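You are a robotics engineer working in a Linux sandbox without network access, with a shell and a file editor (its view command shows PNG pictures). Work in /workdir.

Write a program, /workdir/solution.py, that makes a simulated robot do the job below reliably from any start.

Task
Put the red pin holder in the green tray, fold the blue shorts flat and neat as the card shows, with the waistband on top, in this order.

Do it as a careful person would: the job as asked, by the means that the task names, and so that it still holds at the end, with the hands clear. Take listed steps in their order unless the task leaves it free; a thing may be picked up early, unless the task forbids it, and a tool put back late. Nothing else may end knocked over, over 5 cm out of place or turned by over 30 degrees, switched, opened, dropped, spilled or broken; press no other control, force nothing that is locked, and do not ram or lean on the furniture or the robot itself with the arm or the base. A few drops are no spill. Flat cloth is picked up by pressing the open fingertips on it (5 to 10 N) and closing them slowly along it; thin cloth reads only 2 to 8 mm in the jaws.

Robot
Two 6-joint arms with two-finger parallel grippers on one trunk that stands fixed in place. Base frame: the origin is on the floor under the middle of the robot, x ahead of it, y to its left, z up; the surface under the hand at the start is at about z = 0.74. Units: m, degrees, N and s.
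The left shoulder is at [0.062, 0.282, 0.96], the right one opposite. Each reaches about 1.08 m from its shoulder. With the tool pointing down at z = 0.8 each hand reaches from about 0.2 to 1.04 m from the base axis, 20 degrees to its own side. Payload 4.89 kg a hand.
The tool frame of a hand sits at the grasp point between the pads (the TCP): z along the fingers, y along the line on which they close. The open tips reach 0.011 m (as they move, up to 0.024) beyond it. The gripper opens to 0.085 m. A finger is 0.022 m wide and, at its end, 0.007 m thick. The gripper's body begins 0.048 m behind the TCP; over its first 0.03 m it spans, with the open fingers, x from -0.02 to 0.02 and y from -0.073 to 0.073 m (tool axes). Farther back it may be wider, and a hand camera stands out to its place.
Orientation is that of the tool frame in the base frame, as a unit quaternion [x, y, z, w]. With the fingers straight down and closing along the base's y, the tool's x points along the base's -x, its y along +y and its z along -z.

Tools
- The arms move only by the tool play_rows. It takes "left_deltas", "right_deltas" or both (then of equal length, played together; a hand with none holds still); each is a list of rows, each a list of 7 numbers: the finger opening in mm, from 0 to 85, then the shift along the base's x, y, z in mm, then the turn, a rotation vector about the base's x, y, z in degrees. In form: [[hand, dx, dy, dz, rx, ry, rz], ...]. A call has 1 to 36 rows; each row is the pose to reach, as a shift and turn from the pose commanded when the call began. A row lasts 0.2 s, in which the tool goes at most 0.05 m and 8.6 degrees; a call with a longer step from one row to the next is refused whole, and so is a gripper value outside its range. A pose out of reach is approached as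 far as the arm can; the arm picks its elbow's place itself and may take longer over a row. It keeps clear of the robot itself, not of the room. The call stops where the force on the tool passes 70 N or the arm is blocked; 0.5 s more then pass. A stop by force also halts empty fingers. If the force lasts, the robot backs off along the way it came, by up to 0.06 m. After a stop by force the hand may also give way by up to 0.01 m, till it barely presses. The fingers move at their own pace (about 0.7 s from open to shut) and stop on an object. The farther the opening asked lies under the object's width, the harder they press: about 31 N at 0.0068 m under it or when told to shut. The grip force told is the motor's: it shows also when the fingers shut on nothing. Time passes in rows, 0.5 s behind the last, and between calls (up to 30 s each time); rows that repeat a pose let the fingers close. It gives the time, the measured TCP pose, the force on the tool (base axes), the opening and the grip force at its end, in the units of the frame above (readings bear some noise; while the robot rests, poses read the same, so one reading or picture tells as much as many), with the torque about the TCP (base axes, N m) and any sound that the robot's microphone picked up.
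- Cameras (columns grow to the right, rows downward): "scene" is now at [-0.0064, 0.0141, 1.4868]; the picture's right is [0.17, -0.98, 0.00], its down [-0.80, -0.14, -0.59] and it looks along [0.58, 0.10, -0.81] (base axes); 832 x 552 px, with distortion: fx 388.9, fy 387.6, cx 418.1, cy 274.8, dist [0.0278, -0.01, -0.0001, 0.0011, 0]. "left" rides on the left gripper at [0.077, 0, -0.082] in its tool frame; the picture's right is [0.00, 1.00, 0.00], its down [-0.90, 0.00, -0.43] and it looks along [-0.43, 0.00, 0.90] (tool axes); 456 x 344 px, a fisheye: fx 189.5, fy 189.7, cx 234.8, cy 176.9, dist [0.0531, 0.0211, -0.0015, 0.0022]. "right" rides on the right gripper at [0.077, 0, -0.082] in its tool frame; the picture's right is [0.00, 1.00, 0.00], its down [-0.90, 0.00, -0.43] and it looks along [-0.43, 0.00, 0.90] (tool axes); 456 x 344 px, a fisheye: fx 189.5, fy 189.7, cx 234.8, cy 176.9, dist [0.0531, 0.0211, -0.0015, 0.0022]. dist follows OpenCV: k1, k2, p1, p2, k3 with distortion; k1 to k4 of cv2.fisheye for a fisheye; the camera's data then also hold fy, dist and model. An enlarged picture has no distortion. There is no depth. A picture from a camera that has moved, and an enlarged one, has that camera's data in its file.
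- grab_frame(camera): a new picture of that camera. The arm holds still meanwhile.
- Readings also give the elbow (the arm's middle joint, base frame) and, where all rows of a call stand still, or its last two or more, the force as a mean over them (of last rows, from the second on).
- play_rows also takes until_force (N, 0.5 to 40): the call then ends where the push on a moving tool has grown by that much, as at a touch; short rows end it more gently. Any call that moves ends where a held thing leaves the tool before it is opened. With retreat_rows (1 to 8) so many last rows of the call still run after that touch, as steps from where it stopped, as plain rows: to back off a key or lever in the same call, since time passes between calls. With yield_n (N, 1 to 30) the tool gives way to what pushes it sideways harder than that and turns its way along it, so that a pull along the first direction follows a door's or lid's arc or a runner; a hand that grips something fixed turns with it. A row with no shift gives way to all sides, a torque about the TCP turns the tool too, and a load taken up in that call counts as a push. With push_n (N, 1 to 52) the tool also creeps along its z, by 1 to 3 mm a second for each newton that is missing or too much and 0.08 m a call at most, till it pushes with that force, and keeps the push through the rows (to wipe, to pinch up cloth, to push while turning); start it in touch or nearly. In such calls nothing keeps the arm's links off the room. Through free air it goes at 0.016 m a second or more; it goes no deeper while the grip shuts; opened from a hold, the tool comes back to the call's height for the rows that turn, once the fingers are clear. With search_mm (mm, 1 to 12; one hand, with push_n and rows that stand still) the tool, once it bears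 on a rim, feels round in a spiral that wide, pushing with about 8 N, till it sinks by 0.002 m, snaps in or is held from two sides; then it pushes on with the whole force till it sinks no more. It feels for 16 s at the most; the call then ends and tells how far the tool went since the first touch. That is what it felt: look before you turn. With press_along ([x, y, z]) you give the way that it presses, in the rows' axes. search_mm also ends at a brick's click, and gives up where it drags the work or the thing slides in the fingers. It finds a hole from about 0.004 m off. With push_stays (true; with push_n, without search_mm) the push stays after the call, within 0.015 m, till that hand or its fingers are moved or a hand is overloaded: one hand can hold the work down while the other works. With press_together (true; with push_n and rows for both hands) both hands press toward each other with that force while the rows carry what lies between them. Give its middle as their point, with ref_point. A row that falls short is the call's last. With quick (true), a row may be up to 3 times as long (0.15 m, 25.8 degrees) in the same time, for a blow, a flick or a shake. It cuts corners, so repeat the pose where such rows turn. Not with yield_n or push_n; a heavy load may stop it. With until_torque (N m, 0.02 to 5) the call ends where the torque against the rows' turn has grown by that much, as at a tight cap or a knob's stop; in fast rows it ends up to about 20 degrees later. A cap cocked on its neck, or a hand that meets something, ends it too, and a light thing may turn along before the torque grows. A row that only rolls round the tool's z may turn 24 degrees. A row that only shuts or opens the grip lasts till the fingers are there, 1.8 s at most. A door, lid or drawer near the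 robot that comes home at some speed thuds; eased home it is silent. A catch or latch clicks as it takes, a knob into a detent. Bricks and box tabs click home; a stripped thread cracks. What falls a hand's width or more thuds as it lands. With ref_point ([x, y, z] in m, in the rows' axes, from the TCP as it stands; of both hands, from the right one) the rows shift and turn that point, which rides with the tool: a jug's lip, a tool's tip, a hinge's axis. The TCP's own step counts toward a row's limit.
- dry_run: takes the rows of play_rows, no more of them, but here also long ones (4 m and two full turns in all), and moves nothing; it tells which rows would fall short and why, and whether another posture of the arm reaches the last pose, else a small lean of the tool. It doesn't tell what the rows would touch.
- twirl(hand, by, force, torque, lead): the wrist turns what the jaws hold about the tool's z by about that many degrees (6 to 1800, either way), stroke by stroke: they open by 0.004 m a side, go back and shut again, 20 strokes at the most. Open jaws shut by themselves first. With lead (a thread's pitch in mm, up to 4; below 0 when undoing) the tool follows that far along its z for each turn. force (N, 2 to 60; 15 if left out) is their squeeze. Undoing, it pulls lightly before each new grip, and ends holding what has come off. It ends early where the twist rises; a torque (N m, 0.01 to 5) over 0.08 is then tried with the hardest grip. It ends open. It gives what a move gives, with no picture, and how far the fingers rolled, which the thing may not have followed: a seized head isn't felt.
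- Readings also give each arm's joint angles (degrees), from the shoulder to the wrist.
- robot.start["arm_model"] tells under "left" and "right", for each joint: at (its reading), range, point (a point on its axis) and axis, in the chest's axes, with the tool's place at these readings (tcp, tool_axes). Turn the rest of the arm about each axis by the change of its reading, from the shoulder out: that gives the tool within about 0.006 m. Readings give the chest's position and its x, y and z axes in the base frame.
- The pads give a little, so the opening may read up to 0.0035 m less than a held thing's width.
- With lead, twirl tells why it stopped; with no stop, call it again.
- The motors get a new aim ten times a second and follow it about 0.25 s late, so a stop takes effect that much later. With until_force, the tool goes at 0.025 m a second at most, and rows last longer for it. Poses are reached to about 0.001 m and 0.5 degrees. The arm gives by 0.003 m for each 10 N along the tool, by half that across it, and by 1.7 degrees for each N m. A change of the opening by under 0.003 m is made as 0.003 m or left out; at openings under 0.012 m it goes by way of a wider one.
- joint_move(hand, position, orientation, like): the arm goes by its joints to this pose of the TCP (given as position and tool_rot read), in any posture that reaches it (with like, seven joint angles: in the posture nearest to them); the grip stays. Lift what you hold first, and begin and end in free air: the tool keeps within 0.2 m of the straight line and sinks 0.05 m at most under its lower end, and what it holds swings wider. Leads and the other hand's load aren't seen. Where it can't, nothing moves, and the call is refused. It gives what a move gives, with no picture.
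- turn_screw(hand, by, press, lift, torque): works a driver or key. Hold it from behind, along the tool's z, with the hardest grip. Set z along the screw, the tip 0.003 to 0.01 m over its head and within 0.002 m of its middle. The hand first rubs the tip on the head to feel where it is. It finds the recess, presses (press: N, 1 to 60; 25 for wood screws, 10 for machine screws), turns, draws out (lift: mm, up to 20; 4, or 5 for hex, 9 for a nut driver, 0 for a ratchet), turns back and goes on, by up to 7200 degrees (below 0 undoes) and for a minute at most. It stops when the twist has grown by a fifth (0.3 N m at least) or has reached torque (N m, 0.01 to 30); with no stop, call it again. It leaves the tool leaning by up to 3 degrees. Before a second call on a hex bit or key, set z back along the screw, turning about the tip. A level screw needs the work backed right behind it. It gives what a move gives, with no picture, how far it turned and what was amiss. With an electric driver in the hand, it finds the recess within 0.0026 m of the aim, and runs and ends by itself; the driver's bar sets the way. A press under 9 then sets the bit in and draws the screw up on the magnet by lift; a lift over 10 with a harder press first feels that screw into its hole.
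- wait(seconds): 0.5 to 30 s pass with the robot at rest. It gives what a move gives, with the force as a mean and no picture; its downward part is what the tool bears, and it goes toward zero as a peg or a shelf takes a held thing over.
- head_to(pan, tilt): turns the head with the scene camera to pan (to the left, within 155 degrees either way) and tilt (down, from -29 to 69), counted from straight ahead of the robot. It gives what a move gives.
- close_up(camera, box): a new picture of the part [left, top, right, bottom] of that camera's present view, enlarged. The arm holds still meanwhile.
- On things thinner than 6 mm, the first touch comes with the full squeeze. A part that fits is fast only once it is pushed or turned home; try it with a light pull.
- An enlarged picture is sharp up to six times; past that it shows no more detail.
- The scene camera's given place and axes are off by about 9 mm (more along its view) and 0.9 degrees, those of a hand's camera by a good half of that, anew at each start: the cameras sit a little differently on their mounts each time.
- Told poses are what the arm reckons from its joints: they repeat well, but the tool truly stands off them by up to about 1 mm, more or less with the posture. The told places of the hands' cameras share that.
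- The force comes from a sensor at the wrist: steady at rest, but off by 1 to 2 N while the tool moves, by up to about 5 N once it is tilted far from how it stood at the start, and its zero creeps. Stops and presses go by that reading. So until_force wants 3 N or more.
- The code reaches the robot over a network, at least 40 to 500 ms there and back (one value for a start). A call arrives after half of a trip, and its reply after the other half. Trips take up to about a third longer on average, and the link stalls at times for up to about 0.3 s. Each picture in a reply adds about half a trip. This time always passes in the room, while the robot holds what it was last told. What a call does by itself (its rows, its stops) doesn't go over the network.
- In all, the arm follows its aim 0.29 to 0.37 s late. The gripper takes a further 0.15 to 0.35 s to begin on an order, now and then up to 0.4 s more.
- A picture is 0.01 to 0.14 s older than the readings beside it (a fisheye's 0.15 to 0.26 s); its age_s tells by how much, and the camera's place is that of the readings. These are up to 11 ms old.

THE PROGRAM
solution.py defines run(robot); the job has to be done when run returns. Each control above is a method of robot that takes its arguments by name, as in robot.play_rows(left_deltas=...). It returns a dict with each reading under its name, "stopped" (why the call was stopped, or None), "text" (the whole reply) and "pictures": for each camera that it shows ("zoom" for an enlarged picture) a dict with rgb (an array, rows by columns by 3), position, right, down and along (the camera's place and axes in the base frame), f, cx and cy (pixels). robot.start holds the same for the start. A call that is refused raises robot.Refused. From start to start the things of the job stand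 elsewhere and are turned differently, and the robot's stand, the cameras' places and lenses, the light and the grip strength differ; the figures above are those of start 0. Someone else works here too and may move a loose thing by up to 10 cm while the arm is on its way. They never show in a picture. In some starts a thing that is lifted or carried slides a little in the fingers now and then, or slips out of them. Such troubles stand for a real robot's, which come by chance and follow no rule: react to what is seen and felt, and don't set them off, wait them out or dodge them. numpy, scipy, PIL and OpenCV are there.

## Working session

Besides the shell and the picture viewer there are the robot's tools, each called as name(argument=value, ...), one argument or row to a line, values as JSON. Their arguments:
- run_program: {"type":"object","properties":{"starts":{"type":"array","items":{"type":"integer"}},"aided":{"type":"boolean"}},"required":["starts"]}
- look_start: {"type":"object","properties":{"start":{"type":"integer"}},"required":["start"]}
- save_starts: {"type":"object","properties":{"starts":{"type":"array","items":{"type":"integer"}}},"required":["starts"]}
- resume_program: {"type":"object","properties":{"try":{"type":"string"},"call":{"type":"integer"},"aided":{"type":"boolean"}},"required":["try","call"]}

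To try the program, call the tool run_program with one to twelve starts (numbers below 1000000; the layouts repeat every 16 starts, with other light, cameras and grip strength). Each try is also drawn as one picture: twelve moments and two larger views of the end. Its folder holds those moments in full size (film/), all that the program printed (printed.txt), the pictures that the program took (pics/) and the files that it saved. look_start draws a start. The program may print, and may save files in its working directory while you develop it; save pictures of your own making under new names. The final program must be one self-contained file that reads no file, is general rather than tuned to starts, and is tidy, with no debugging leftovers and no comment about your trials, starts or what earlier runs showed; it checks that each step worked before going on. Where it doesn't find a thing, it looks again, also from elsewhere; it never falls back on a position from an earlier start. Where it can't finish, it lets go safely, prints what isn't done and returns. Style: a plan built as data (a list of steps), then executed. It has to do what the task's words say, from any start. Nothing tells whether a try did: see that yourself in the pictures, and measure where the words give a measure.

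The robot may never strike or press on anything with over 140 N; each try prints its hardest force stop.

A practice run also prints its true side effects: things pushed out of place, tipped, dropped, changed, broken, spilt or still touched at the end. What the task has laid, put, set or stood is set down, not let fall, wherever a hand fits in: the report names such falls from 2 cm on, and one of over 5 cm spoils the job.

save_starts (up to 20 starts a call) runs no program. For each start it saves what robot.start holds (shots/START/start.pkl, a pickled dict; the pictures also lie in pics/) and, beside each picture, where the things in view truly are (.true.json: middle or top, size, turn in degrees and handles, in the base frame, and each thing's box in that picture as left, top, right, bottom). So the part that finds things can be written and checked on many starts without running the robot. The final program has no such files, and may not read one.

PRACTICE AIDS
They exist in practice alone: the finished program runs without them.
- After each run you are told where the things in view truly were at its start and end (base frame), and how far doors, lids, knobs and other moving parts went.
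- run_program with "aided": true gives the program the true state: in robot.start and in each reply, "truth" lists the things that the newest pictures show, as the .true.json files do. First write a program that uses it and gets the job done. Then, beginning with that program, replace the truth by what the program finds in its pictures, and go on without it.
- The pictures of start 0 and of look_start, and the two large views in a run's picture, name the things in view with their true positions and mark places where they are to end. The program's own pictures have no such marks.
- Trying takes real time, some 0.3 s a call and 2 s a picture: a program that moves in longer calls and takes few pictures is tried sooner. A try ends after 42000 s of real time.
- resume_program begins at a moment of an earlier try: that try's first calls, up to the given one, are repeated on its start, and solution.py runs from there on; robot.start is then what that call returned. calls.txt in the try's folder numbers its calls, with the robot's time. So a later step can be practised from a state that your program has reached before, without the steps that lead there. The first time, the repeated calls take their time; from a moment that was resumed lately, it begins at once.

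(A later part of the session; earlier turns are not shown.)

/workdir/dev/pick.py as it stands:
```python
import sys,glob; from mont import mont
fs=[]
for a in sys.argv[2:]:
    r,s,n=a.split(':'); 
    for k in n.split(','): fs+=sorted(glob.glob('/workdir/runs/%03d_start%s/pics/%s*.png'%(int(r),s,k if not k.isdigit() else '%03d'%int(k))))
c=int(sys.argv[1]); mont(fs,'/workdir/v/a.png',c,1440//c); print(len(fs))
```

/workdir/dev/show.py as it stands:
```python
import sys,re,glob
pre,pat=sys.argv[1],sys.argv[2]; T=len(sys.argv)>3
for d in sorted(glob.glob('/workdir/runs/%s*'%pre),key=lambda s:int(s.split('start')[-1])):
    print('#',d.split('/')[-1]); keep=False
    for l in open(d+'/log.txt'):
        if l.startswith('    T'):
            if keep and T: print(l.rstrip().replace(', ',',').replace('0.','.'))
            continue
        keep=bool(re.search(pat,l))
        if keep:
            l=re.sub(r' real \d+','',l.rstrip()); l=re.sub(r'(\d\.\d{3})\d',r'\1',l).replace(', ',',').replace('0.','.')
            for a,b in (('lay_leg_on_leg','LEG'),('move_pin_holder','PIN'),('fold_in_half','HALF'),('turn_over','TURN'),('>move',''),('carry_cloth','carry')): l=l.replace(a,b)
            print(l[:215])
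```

View /workdir/v/a.png

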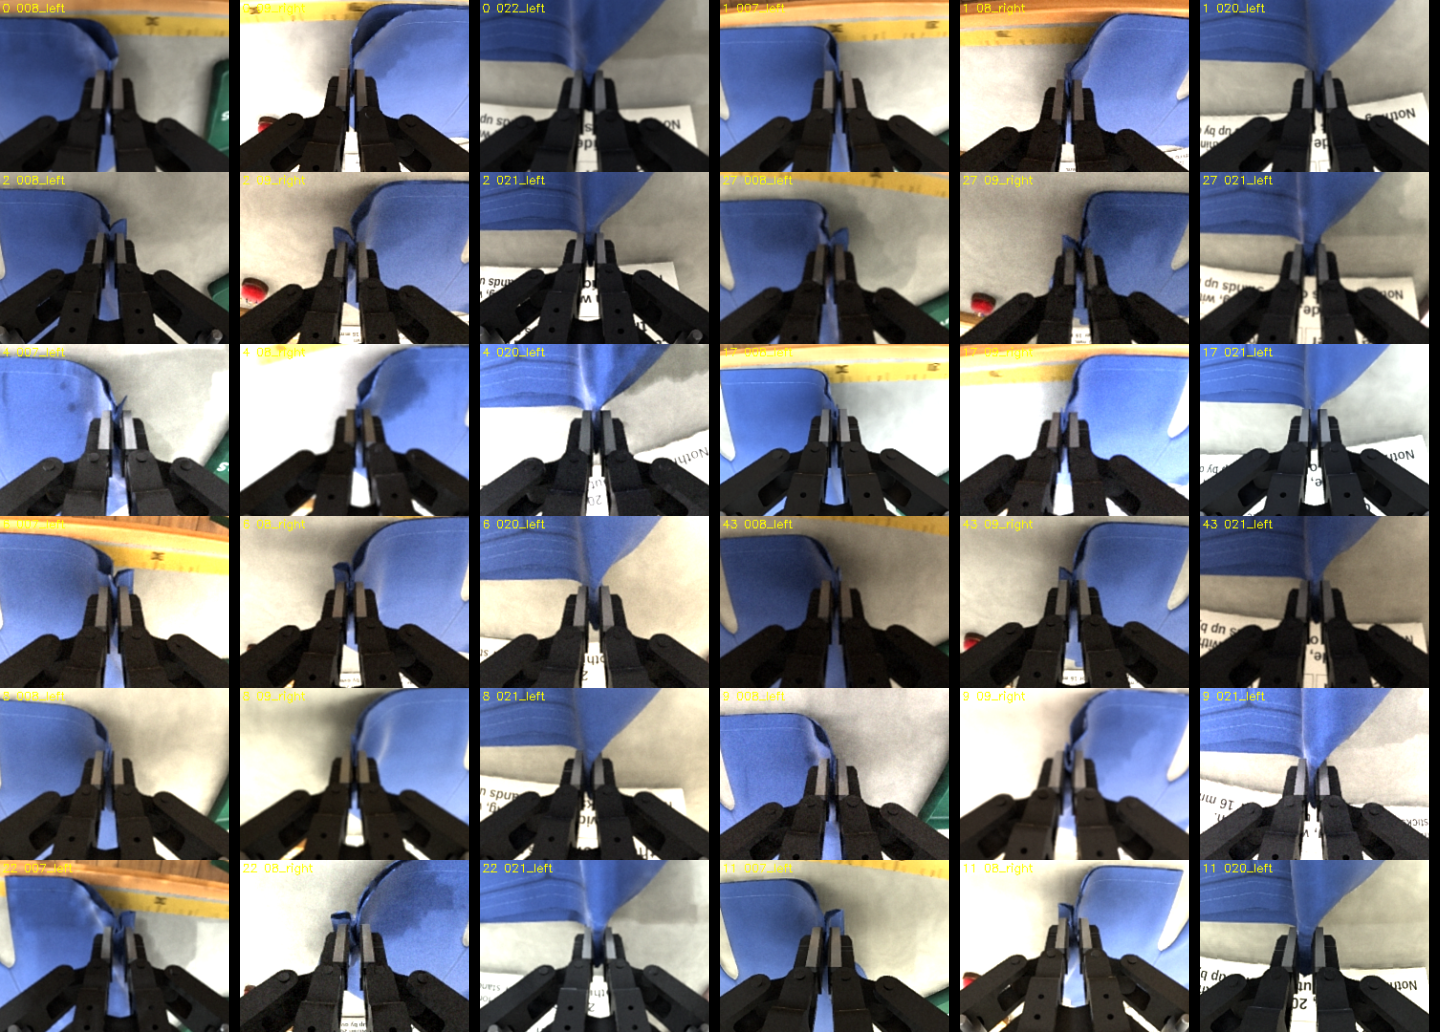

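```bash
cd /workdir
grep -A1 "lay_leg_on_leg>move\|leg>carry\|half>move\|half>carry" runs/009_start8/log.txt runs/009_start10/log.txt | grep " T " | cut -c1-200; grep -n "grab_frame\|close_up" runs/009_start8/calls.txt | head -30 | cut -c1-100; ls runs/009_start8/pics/*.png runs/009_start10/pics/*.png | xargs -n1 basename | paste -s
```

```text
runs/009_start8/log.txt-    T [[0.427, 0.155, 0.747], [0.419, 0.118, 0.754], [0.776, 0.002, 0.747], [0.783, 0.036, 0.748]] neck [0.775, -0.097, 0.755] top 0.765
runs/009_start8/log.txt-    T [[0.424, 0.16, 0.742], [0.424, 0.167, 0.761], [0.775, 0.058, 0.774], [0.782, 0.063, 0.747]] neck [0.783, -0.067, 0.758] top 0.774
runs/009_start10/log.txt-    T [[0.561, 0.206, 0.747], [0.557, 0.174, 0.748], [0.909, 0.074, 0.755], [0.918, 0.109, 0.752]] neck [0.92, -0.023, 0.756] top 0.773
runs/009_start10/log.txt-    T [[0.563, 0.22, 0.741], [0.556, 0.229, 0.756], [0.904, 0.121, 0.769], [0.916, 0.111, 0.748]] neck [0.912, -0.012, 0.761] top 0.769
runs/009_start10/log.txt-    T [[0.746, 0.209, 0.746], [0.739, 0.23, 0.755], [0.783, 0.12, 0.759], [0.792, 0.104, 0.748]] neck [0.782, -0.016, 0.76] top 0.783
runs/009_start10/log.txt-    T [[0.786, 0.208, 0.762], [0.843, 0.232, 0.753], [0.818, 0.123, 0.755], [0.826, 0.105, 0.747]] neck [0.812, -0.015, 0.762] top 0.783
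3:3 2.5 s grab_frame
4:4 2.6 s grab_frame
5:5 2.7 s grab_frame
7:7 6.0 s grab_frame
8:8 6.1 s grab_frame
10:10 11.5 s grab_frame
11:11 11.6 s grab_frame
16:16 23.5 s grab_frame
17:17 23.6 s grab_frame
20:20 28.2 s grab_frame
21:21 28.3 s grab_frame
23:23 32.6 s grab_frame
24:24 32.7 s grab_frame
26:26 38.4 s grab_frame
27:27 38.5 s grab_frame
31:31 49.6 s close_up
34:34 55.5 s grab_frame
35:35 55.6 s grab_frame
37:37 57.5 s grab_frame
38:38 57.6 s grab_frame
43:43 67.4 s grab_frame
44:44 67.5 s grab_frame
46:46 69.4 s grab_frame
47:47 69.5 s grab_frame
53:53 79.5 s grab_frame
54:54 79.6 s grab_frame
56:56 81.5 s grab_frame
57:57 81.6 s grab_frame
63:63 91.4 s grab_frame
64:64 91.5 s grab_frame
000_left.png	000_right.png	000_scene.png	003_scene.png	004_left.png	005_right.png	007_left.png	008_right.png	011_right.png	012_scene.png	022_right.png	023_scene.png	026_left.png	027_scene.png	033_left.png	034_scene.png	038_left.png	039_scene.png	041_left.png	042_right.png	049_left.png	050_right.png	053_left.png	054_right.png	062_left.png	063_right.png	066_left.png	067_right.png	075_left.png	076_right.png	079_left.png	080_right.png	085_zoom.png	089_left.png	090_right.png	092_left.png	093_right.png	100_left.png	101_right.png	104_left.png	105_right.png	112_left.png	113_right.png	115_left.png	116_right.png	121_zoom.png	125_left.png	126_right.png	128_left.png	129_right.png	131_left.png	132_right.png	137_zoom.png	142_left.png	143_right.png	145_left.png	146_right.png	148_left.png	149_right.png	156_left.png	157_right.png	159_left.png	160_right.png	167_left.png	168_right.png	171_zoom.png	000_left.png	000_right.png	000_scene.png	003_scene.png	004_left.png	005_right.png	007_left.png	008_right.png	011_right.png	012_scene.png	019_right.png	020_scene.png	023_right.png	024_scene.png	026_left.png	027_right.png	030_left.png	031_right.png	037_zoom.png	041_left.png	042_right.png	044_left.png	045_right.png	051_left.png	052_right.png	055_left.png	056_right.png	064_left.png	065_right.png	067_left.png	068_right.png	075_left.png	076_right.png	081_zoom.png
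```

```bash
cd /workdir; python3 dev/pick.py 3 9:8:37,41,42 9:10:85,89,90 9:10:121,125,126
```

```text
9
```

View /workdir/v/a.png

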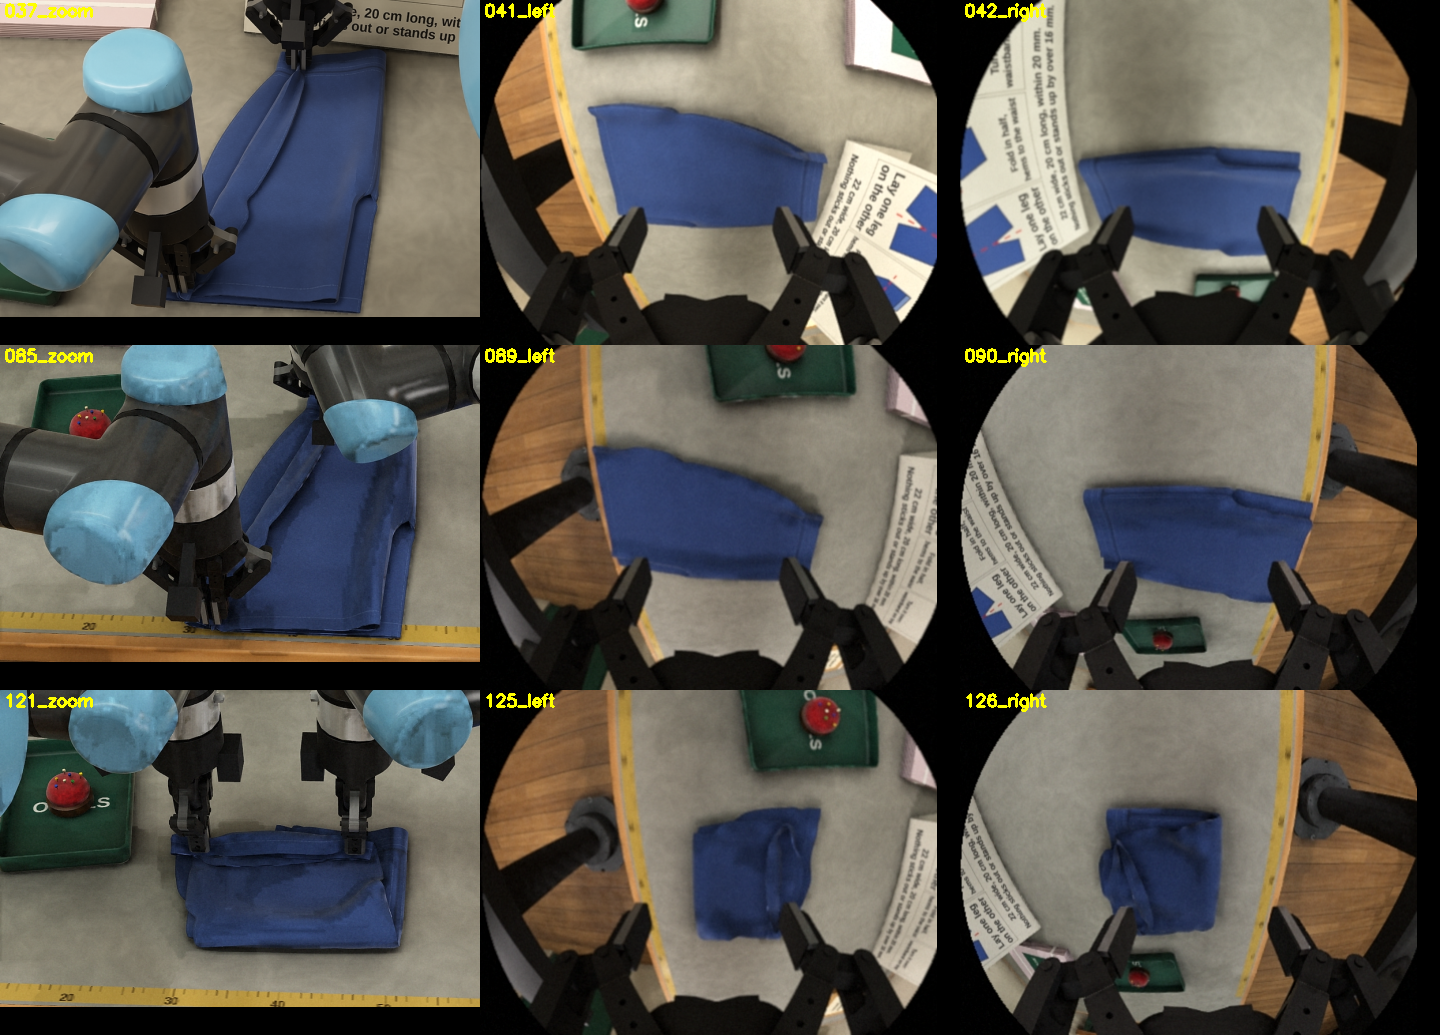

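```bash
cd /workdir; sed -n '/== bring/,$p' runs/009_start5/log.txt | grep -v "^    T" | cut -c1-420 | grep -v "look_down_on" | head -16; echo; sed -n '/== lay/,$p' runs/009_start15/log.txt | grep "drift\|seen\|leg fold"; sed -n '/== lay/,$p' runs/009_start7/log.txt | grep "drift\|seen\|leg fold\|state"; grep -h "state" runs/009_start*/log.txt | awk 'NR%1==0' | grep -v "0.762\] tray" | cut -c1-170 | sort -u | head -20
```

```text
== bring the shorts within reach
slide_shorts>travel>move t=53.1 real 179 | l [0.6141, 0.0075, 0.8212] F[-0.2, 0.5, 0.9] g50.4/0 | r [0.6401, -0.3309, 0.8207] F[-0.3, -0.4, 0.5] g50.4/0 
    drift [0. 0.]
slide_shorts>move t=54.8 real 190 | l [0.6152, 0.0081, 0.7689] F[0.8, 1.2, 0.7] g50.4/0 | r [0.6403, -0.331, 0.7698] F[0.5, -0.3, 0.5] g50.4/0 
slide_shorts t=58.0 real 289 | l [0.5906, 0.0649, 0.7632] F[0.9, -2.2, 5.5] g50.8/1 | r [0.5914, -0.2757, 0.7629] F[1.7, -1.3, 3.9] g50.8/1 
slide_shorts>move t=59.1 real 315 | l [0.5904, 0.0655, 0.8114] F[-0.1, 0.7, 0.5] g50.4/0 | r [0.5902, -0.2749, 0.8104] F[0.3, -0.2, -0.6] g50.4/0 
    seen: middle [ 0.737 -0.107] angle 0.0 width 0.478 length 0.372 area 0.1418
    leg fold (-1, 20, 20, 20)
    state: hem [ 0.551 -0.106] -0.4 edge 0.5475 pin [0.83292008 0.26511783] true [0.834, 0.262, 0.762] tray [0.83366972 0.26264909] true [0.83, 0.261, 0.752]
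== lay one leg on the other
    leg fold (-1, 20, 20, 20)
lay_leg_on_leg>pinch>travel>move t=67.3 real 341 | r [0.889, -0.2378, 0.8115] F[0.0, 0.3, -0.5] g30.4/0 | l [0.6477, -0.1769, 0.87] F[0.6, 0.0, 1.1] g29.6/0 ['left hand out of reach, approached as far as the arm can: row 19 (row 19: the arm would meet the other arm; short by 0.03 m and 7.0 degrees)']
let_go t=68.9 real 346 | l [0.6477, -0.1769, 0.8701] F[0.7, -0.1, 1.0] g49.6/0 | r [0.889, -0.2377, 0.8298] F[0.5, -0.7, -0.8] g50.4/0 
    seen: middle [ 0.736 -0.107] angle -0.4 width 0.478 length 0.371 area 0.1419
    leg fold (-1, 20, 20, 20)
lay_leg_on_leg>pinch>travel>move t=78.0 real 373 | r [0.8874, -0.2382, 0.8114] F[0.0, -0.3, -0.4] g30.0/0 | l [0.651, -0.1717, 0.8738] F[0.9, 0.4, 0.9] g30.0/0 ['left hand out of reach, approached as far as the arm can: row 18 (row 18: the arm would meet the other arm; short by 0.008 m and 2.0 degrees)']

    leg fold (1, 0, 20, 10)
    drift [-0.008  0.004]
    seen: middle [0.686 0.136] angle 0.3 width 0.478 length 0.366 area 0.1353
    leg fold (1, 10, 20, 20)
    drift [-0.012  0.004]
    seen: middle [0.688 0.131] angle -1.7 width 0.479 length 0.370 area 0.1357
    leg fold (1, 10, 20, 20)
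    drift [-0.012  0.004]
    seen: middle [0.688 0.13 ] angle -1.8 width 0.479 length 0.368 area 0.1353
    leg fold (-1, 10, 30, 10)
    drift [-0.008  0.   ]
    seen: middle [ 0.736 -0.022] angle -0.2 width 0.478 length 0.377 area 0.1320
    leg fold None
    seen: middle [ 0.735 -0.013] angle 3.0 width 0.480 length 0.377 area 0.1322
    leg fold None
    seen: middle [ 0.735 -0.013] angle 3.1 width 0.480 length 0.375 area 0.1317
    state: hem [ 0.548 -0.023] 2.7 edge 0.5425 pin [0.77781754 0.42693684] true [0.776, 0.424, 0.762] tray [0.77512091 0.42447835] true [0.772, 0.423, 0.752]
    state: hem [ 0.4   -0.063] -2.9 edge 0.395 pin [ 0.8041578  -0.38613652] true [0.81, -0.385, 0.758] tray [0.69176471 0.29419118] true [0.689, 0.296, 0.752]
    state: hem [ 0.4   -0.063] -2.9 edge 0.395 pin [ 0.8580578 -0.3643582] true [0.865, -0.361, 0.758] tray [0.6920014  0.29648691] true [0.689, 0.296, 0.752]
    state: hem [ 0.408 -0.079] -4.2 edge 0.34750000000000003 pin [ 0.68579804 -0.42794902] true [0.69, -0.43, 0.758] tray [0.52804857 0.30714098] true [0.524, 0.309, 0.75
    state: hem [ 0.513 -0.03 ] -8.5 edge 0.4475 pin [ 0.82561625 -0.29185049] true [0.829, -0.295, 0.758] tray [0.64437503 0.36812502] true [0.641, 0.367, 0.752]
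    state: hem [ 0.554 -0.018] -2.4 edge 0.5425 pin [ 0.90959251 -0.33061307] true [0.914, -0.33, 0.758] tray [0.77512091 0.42447835] true [0.772, 0.423, 0.752]
    state: hem [ 0.554 -0.081] -3.1 edge 0.5025 pin [ 0.82975558 -0.54657044] true [0.834, -0.552, 0.758] tray [0.7608223  0.30554694] true [0.759, 0.307, 0.752]
    state: hem [ 0.587 -0.165] 4.3 edge 0.5475 pin [ 0.87600594 -0.48703229] true [0.879, -0.487, 0.758] tray [0.83366972 0.26264909] true [0.83, 0.261, 0.752]
    state: hem [ 0.639 -0.012] -0.1 edge 0.5475 pin [ 0.92873498 -0.2768506 ] true [0.933, -0.275, 0.758] tray [0.82544225 0.36206496] true [0.823, 0.359, 0.752]
    state: hem [0.364 0.081] -0.2 edge 0.34750000000000003 pin [ 0.60265049 -0.26417231] true [0.605, -0.266, 0.758] tray [0.48871475 0.46411493] true [0.486, 0.463, 0.75
    state: hem [0.495 0.055] 1.2 edge 0.39749999999999996 pin [ 0.7086387 -0.2965894] true [0.71, -0.298, 0.758] tray [0.66850638 0.4866783 ] true [0.666, 0.484, 0.752]
    state: hem [0.522 0.043] -12.6 edge 0.4475 pin [ 0.7327458  -0.26013389] true [0.735, -0.261, 0.758] tray [0.75937569 0.3707622 ] true [0.76, 0.371, 0.752]
    state: hem [0.528 0.134] 2.3 edge 0.49750000000000005 pin [ 0.87745661 -0.35879862] true [0.884, -0.362, 0.758] tray [0.70594317 0.48846245] true [0.705, 0.488, 0.752
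    state: hem [0.567 0.071] 0.9 edge 0.49750000000000005 pin [ 0.81513953 -0.18142584] true [0.818, -0.18, 0.758] tray [0.81875002 0.41374993] true [0.816, 0.411, 0.752]
```

```bash
cd /workdir; ls runs/009_start15/pics/*.png | xargs -n1 basename | tail -12 | paste -s; python3 dev/show.py 009 'pin_holder>feel_down' | grep -v pick | cut -c1-110 | paste - - - | cut -c1-250
```

```text
059_zoom.png	064_left.png	065_right.png	068_left.png	069_right.png	073_left.png	074_right.png	077_left.png	078_right.png	082_left.png	083_right.png	086_zoom.png
# 009_start0	PIN>feel_down t=29.5 | l [.489,.463,.768] F[-.3,.1,.8] g49.1/31 ["stopped in row 8 (left hand): the force on t	# 009_start1
# 009_start2	PIN>feel_down t=19.7 | r [.679,-.220,.782] F[.1,-.2,.1] g49.3/25 ["stopped in row 2 (right hand): the force on	PIN>feel_down t=41.5 | l [.669,.486,.768] F[.3,.2,.1] g49.3/25 ["stopped in row 8 (left hand): the force on th
# 009_start3	PIN>feel_down t=28.5 | r [.580,.219,.768] F[-.2,1.0,.5] g49.2/22 ["stopped in row 5 (right hand): the force on	PIN>feel_down t=67.5 | l [.762,.307,.772] F[1.3,.8,-.1] g49.2/23 ["stopped in row 8 (left hand): the force on 
# 009_start4	PIN>feel_down t=25.3 | l [.755,.373,.770] F[.0,-.1,.9] g5.0/37 ["stopped in row 8 (left hand): the force on th	# 009_start5
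PIN>feel_down t=26.3 | r [.759,.119,.763] F[.6,-.1,1.2] g49.6/26 ["stopped in row 5 (right hand): the force on	PIN>feel_down t=46.5 | l [.833,.262,.768] F[.3,.7,.7] g5.0/26 ["stopped in row 8 (left hand): the force on the	# 009_start7
PIN>feel_down t=31.0 | r [.630,.280,.763] F[.3,.1,1.1] g49.6/29 ["stopped in row 5 (right hand): the force on 	PIN>feel_down t=52.6 | l [.775,.424,.768] F[-.1,-.2,1.7] g49.6/29 ["stopped in row 8 (left hand): the force on	# 009_start8
PIN>feel_down t=26.0 | r [.528,.306,.767] F[.0,.1,1.2] g49.7/39 ["stopped in row 8 (right hand): the force on 	# 009_start10	PIN>feel_down t=26.9 | r [.619,.290,.763] F[.2,.6,.7] g49.1/27 ["stopped in row 5 (right hand): the force on t
PIN>feel_down t=48.5 | l [.825,.361,.768] F[-.1,.1,1.2] g49.1/28 ["stopped in row 8 (left hand): the force on 	# 009_start12	PIN>feel_down t=31.4 | r [.700,.221,.764] F[.1,-.2,.6] g5.1/25 ["stopped in row 5 (right hand): the force on t
PIN>feel_down t=58.1 | l [.644,.368,.768] F[.2,-.2,.7] g49.6/25 ["stopped in row 8 (left hand): the force on t	# 009_start14	PIN>feel_down t=24.9 | r [.680,-.220,.764] F[.3,-.5,1.7] g49.9/42 ["stopped in row 5 (right hand): the force o
PIN>feel_down t=48.9 | l [.819,.413,.767] F[1.1,-.8,1.0] g49.6/42 ["stopped in row 8 (left hand): the force on	# 009_start15	PIN>feel_down t=21.4 | r [.760,-.120,.763] F[.4,-.1,.9] g5.0/42 ["stopped in row 5 (right hand): the force on 
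PIN>feel_down t=44.0 | l [.706,.487,.768] F[-.8,.4,.9] g5.0/43 ["stopped in row 8 (left hand): the force on th		
```

```bash
cd /workdir; ls; ls dev src runs | head -100; wc -l src/*.py
```

```text
dev
pics
runs
shots
solution.py
src
start0
v
dev:
build.sh
cam.py
e1.py
e2.py
e3.py
e4.py
e5.py
kin.py
layouts.py
lib.py
log.py
mk.sh
mock.py
mont.py
pick.py
reach1.py
reach2.py
show.py
t_see.py
t_see2.py
v1.py
x1.py

runs:
002_start0
003_start0
004_start0
005_start0
006_start0
007_start10
007_start14
007_start2
007_start3
007_start4
007_start5
008_start5
009_start0
009_start1
009_start10
009_start12
009_start14
009_start15
009_start2
009_start3
009_start4
009_start5
009_start7
009_start8
010_start0
010_start1
010_start11
010_start17
010_start2
010_start22
010_start27
010_start4
010_start43
010_start6
010_start8
010_start9

src:
p1_see.py
p2_move.py
p3_job.py
  361 src/p1_see.py
  172 src/p2_move.py
  493 src/p3_job.py
 1026 total
```

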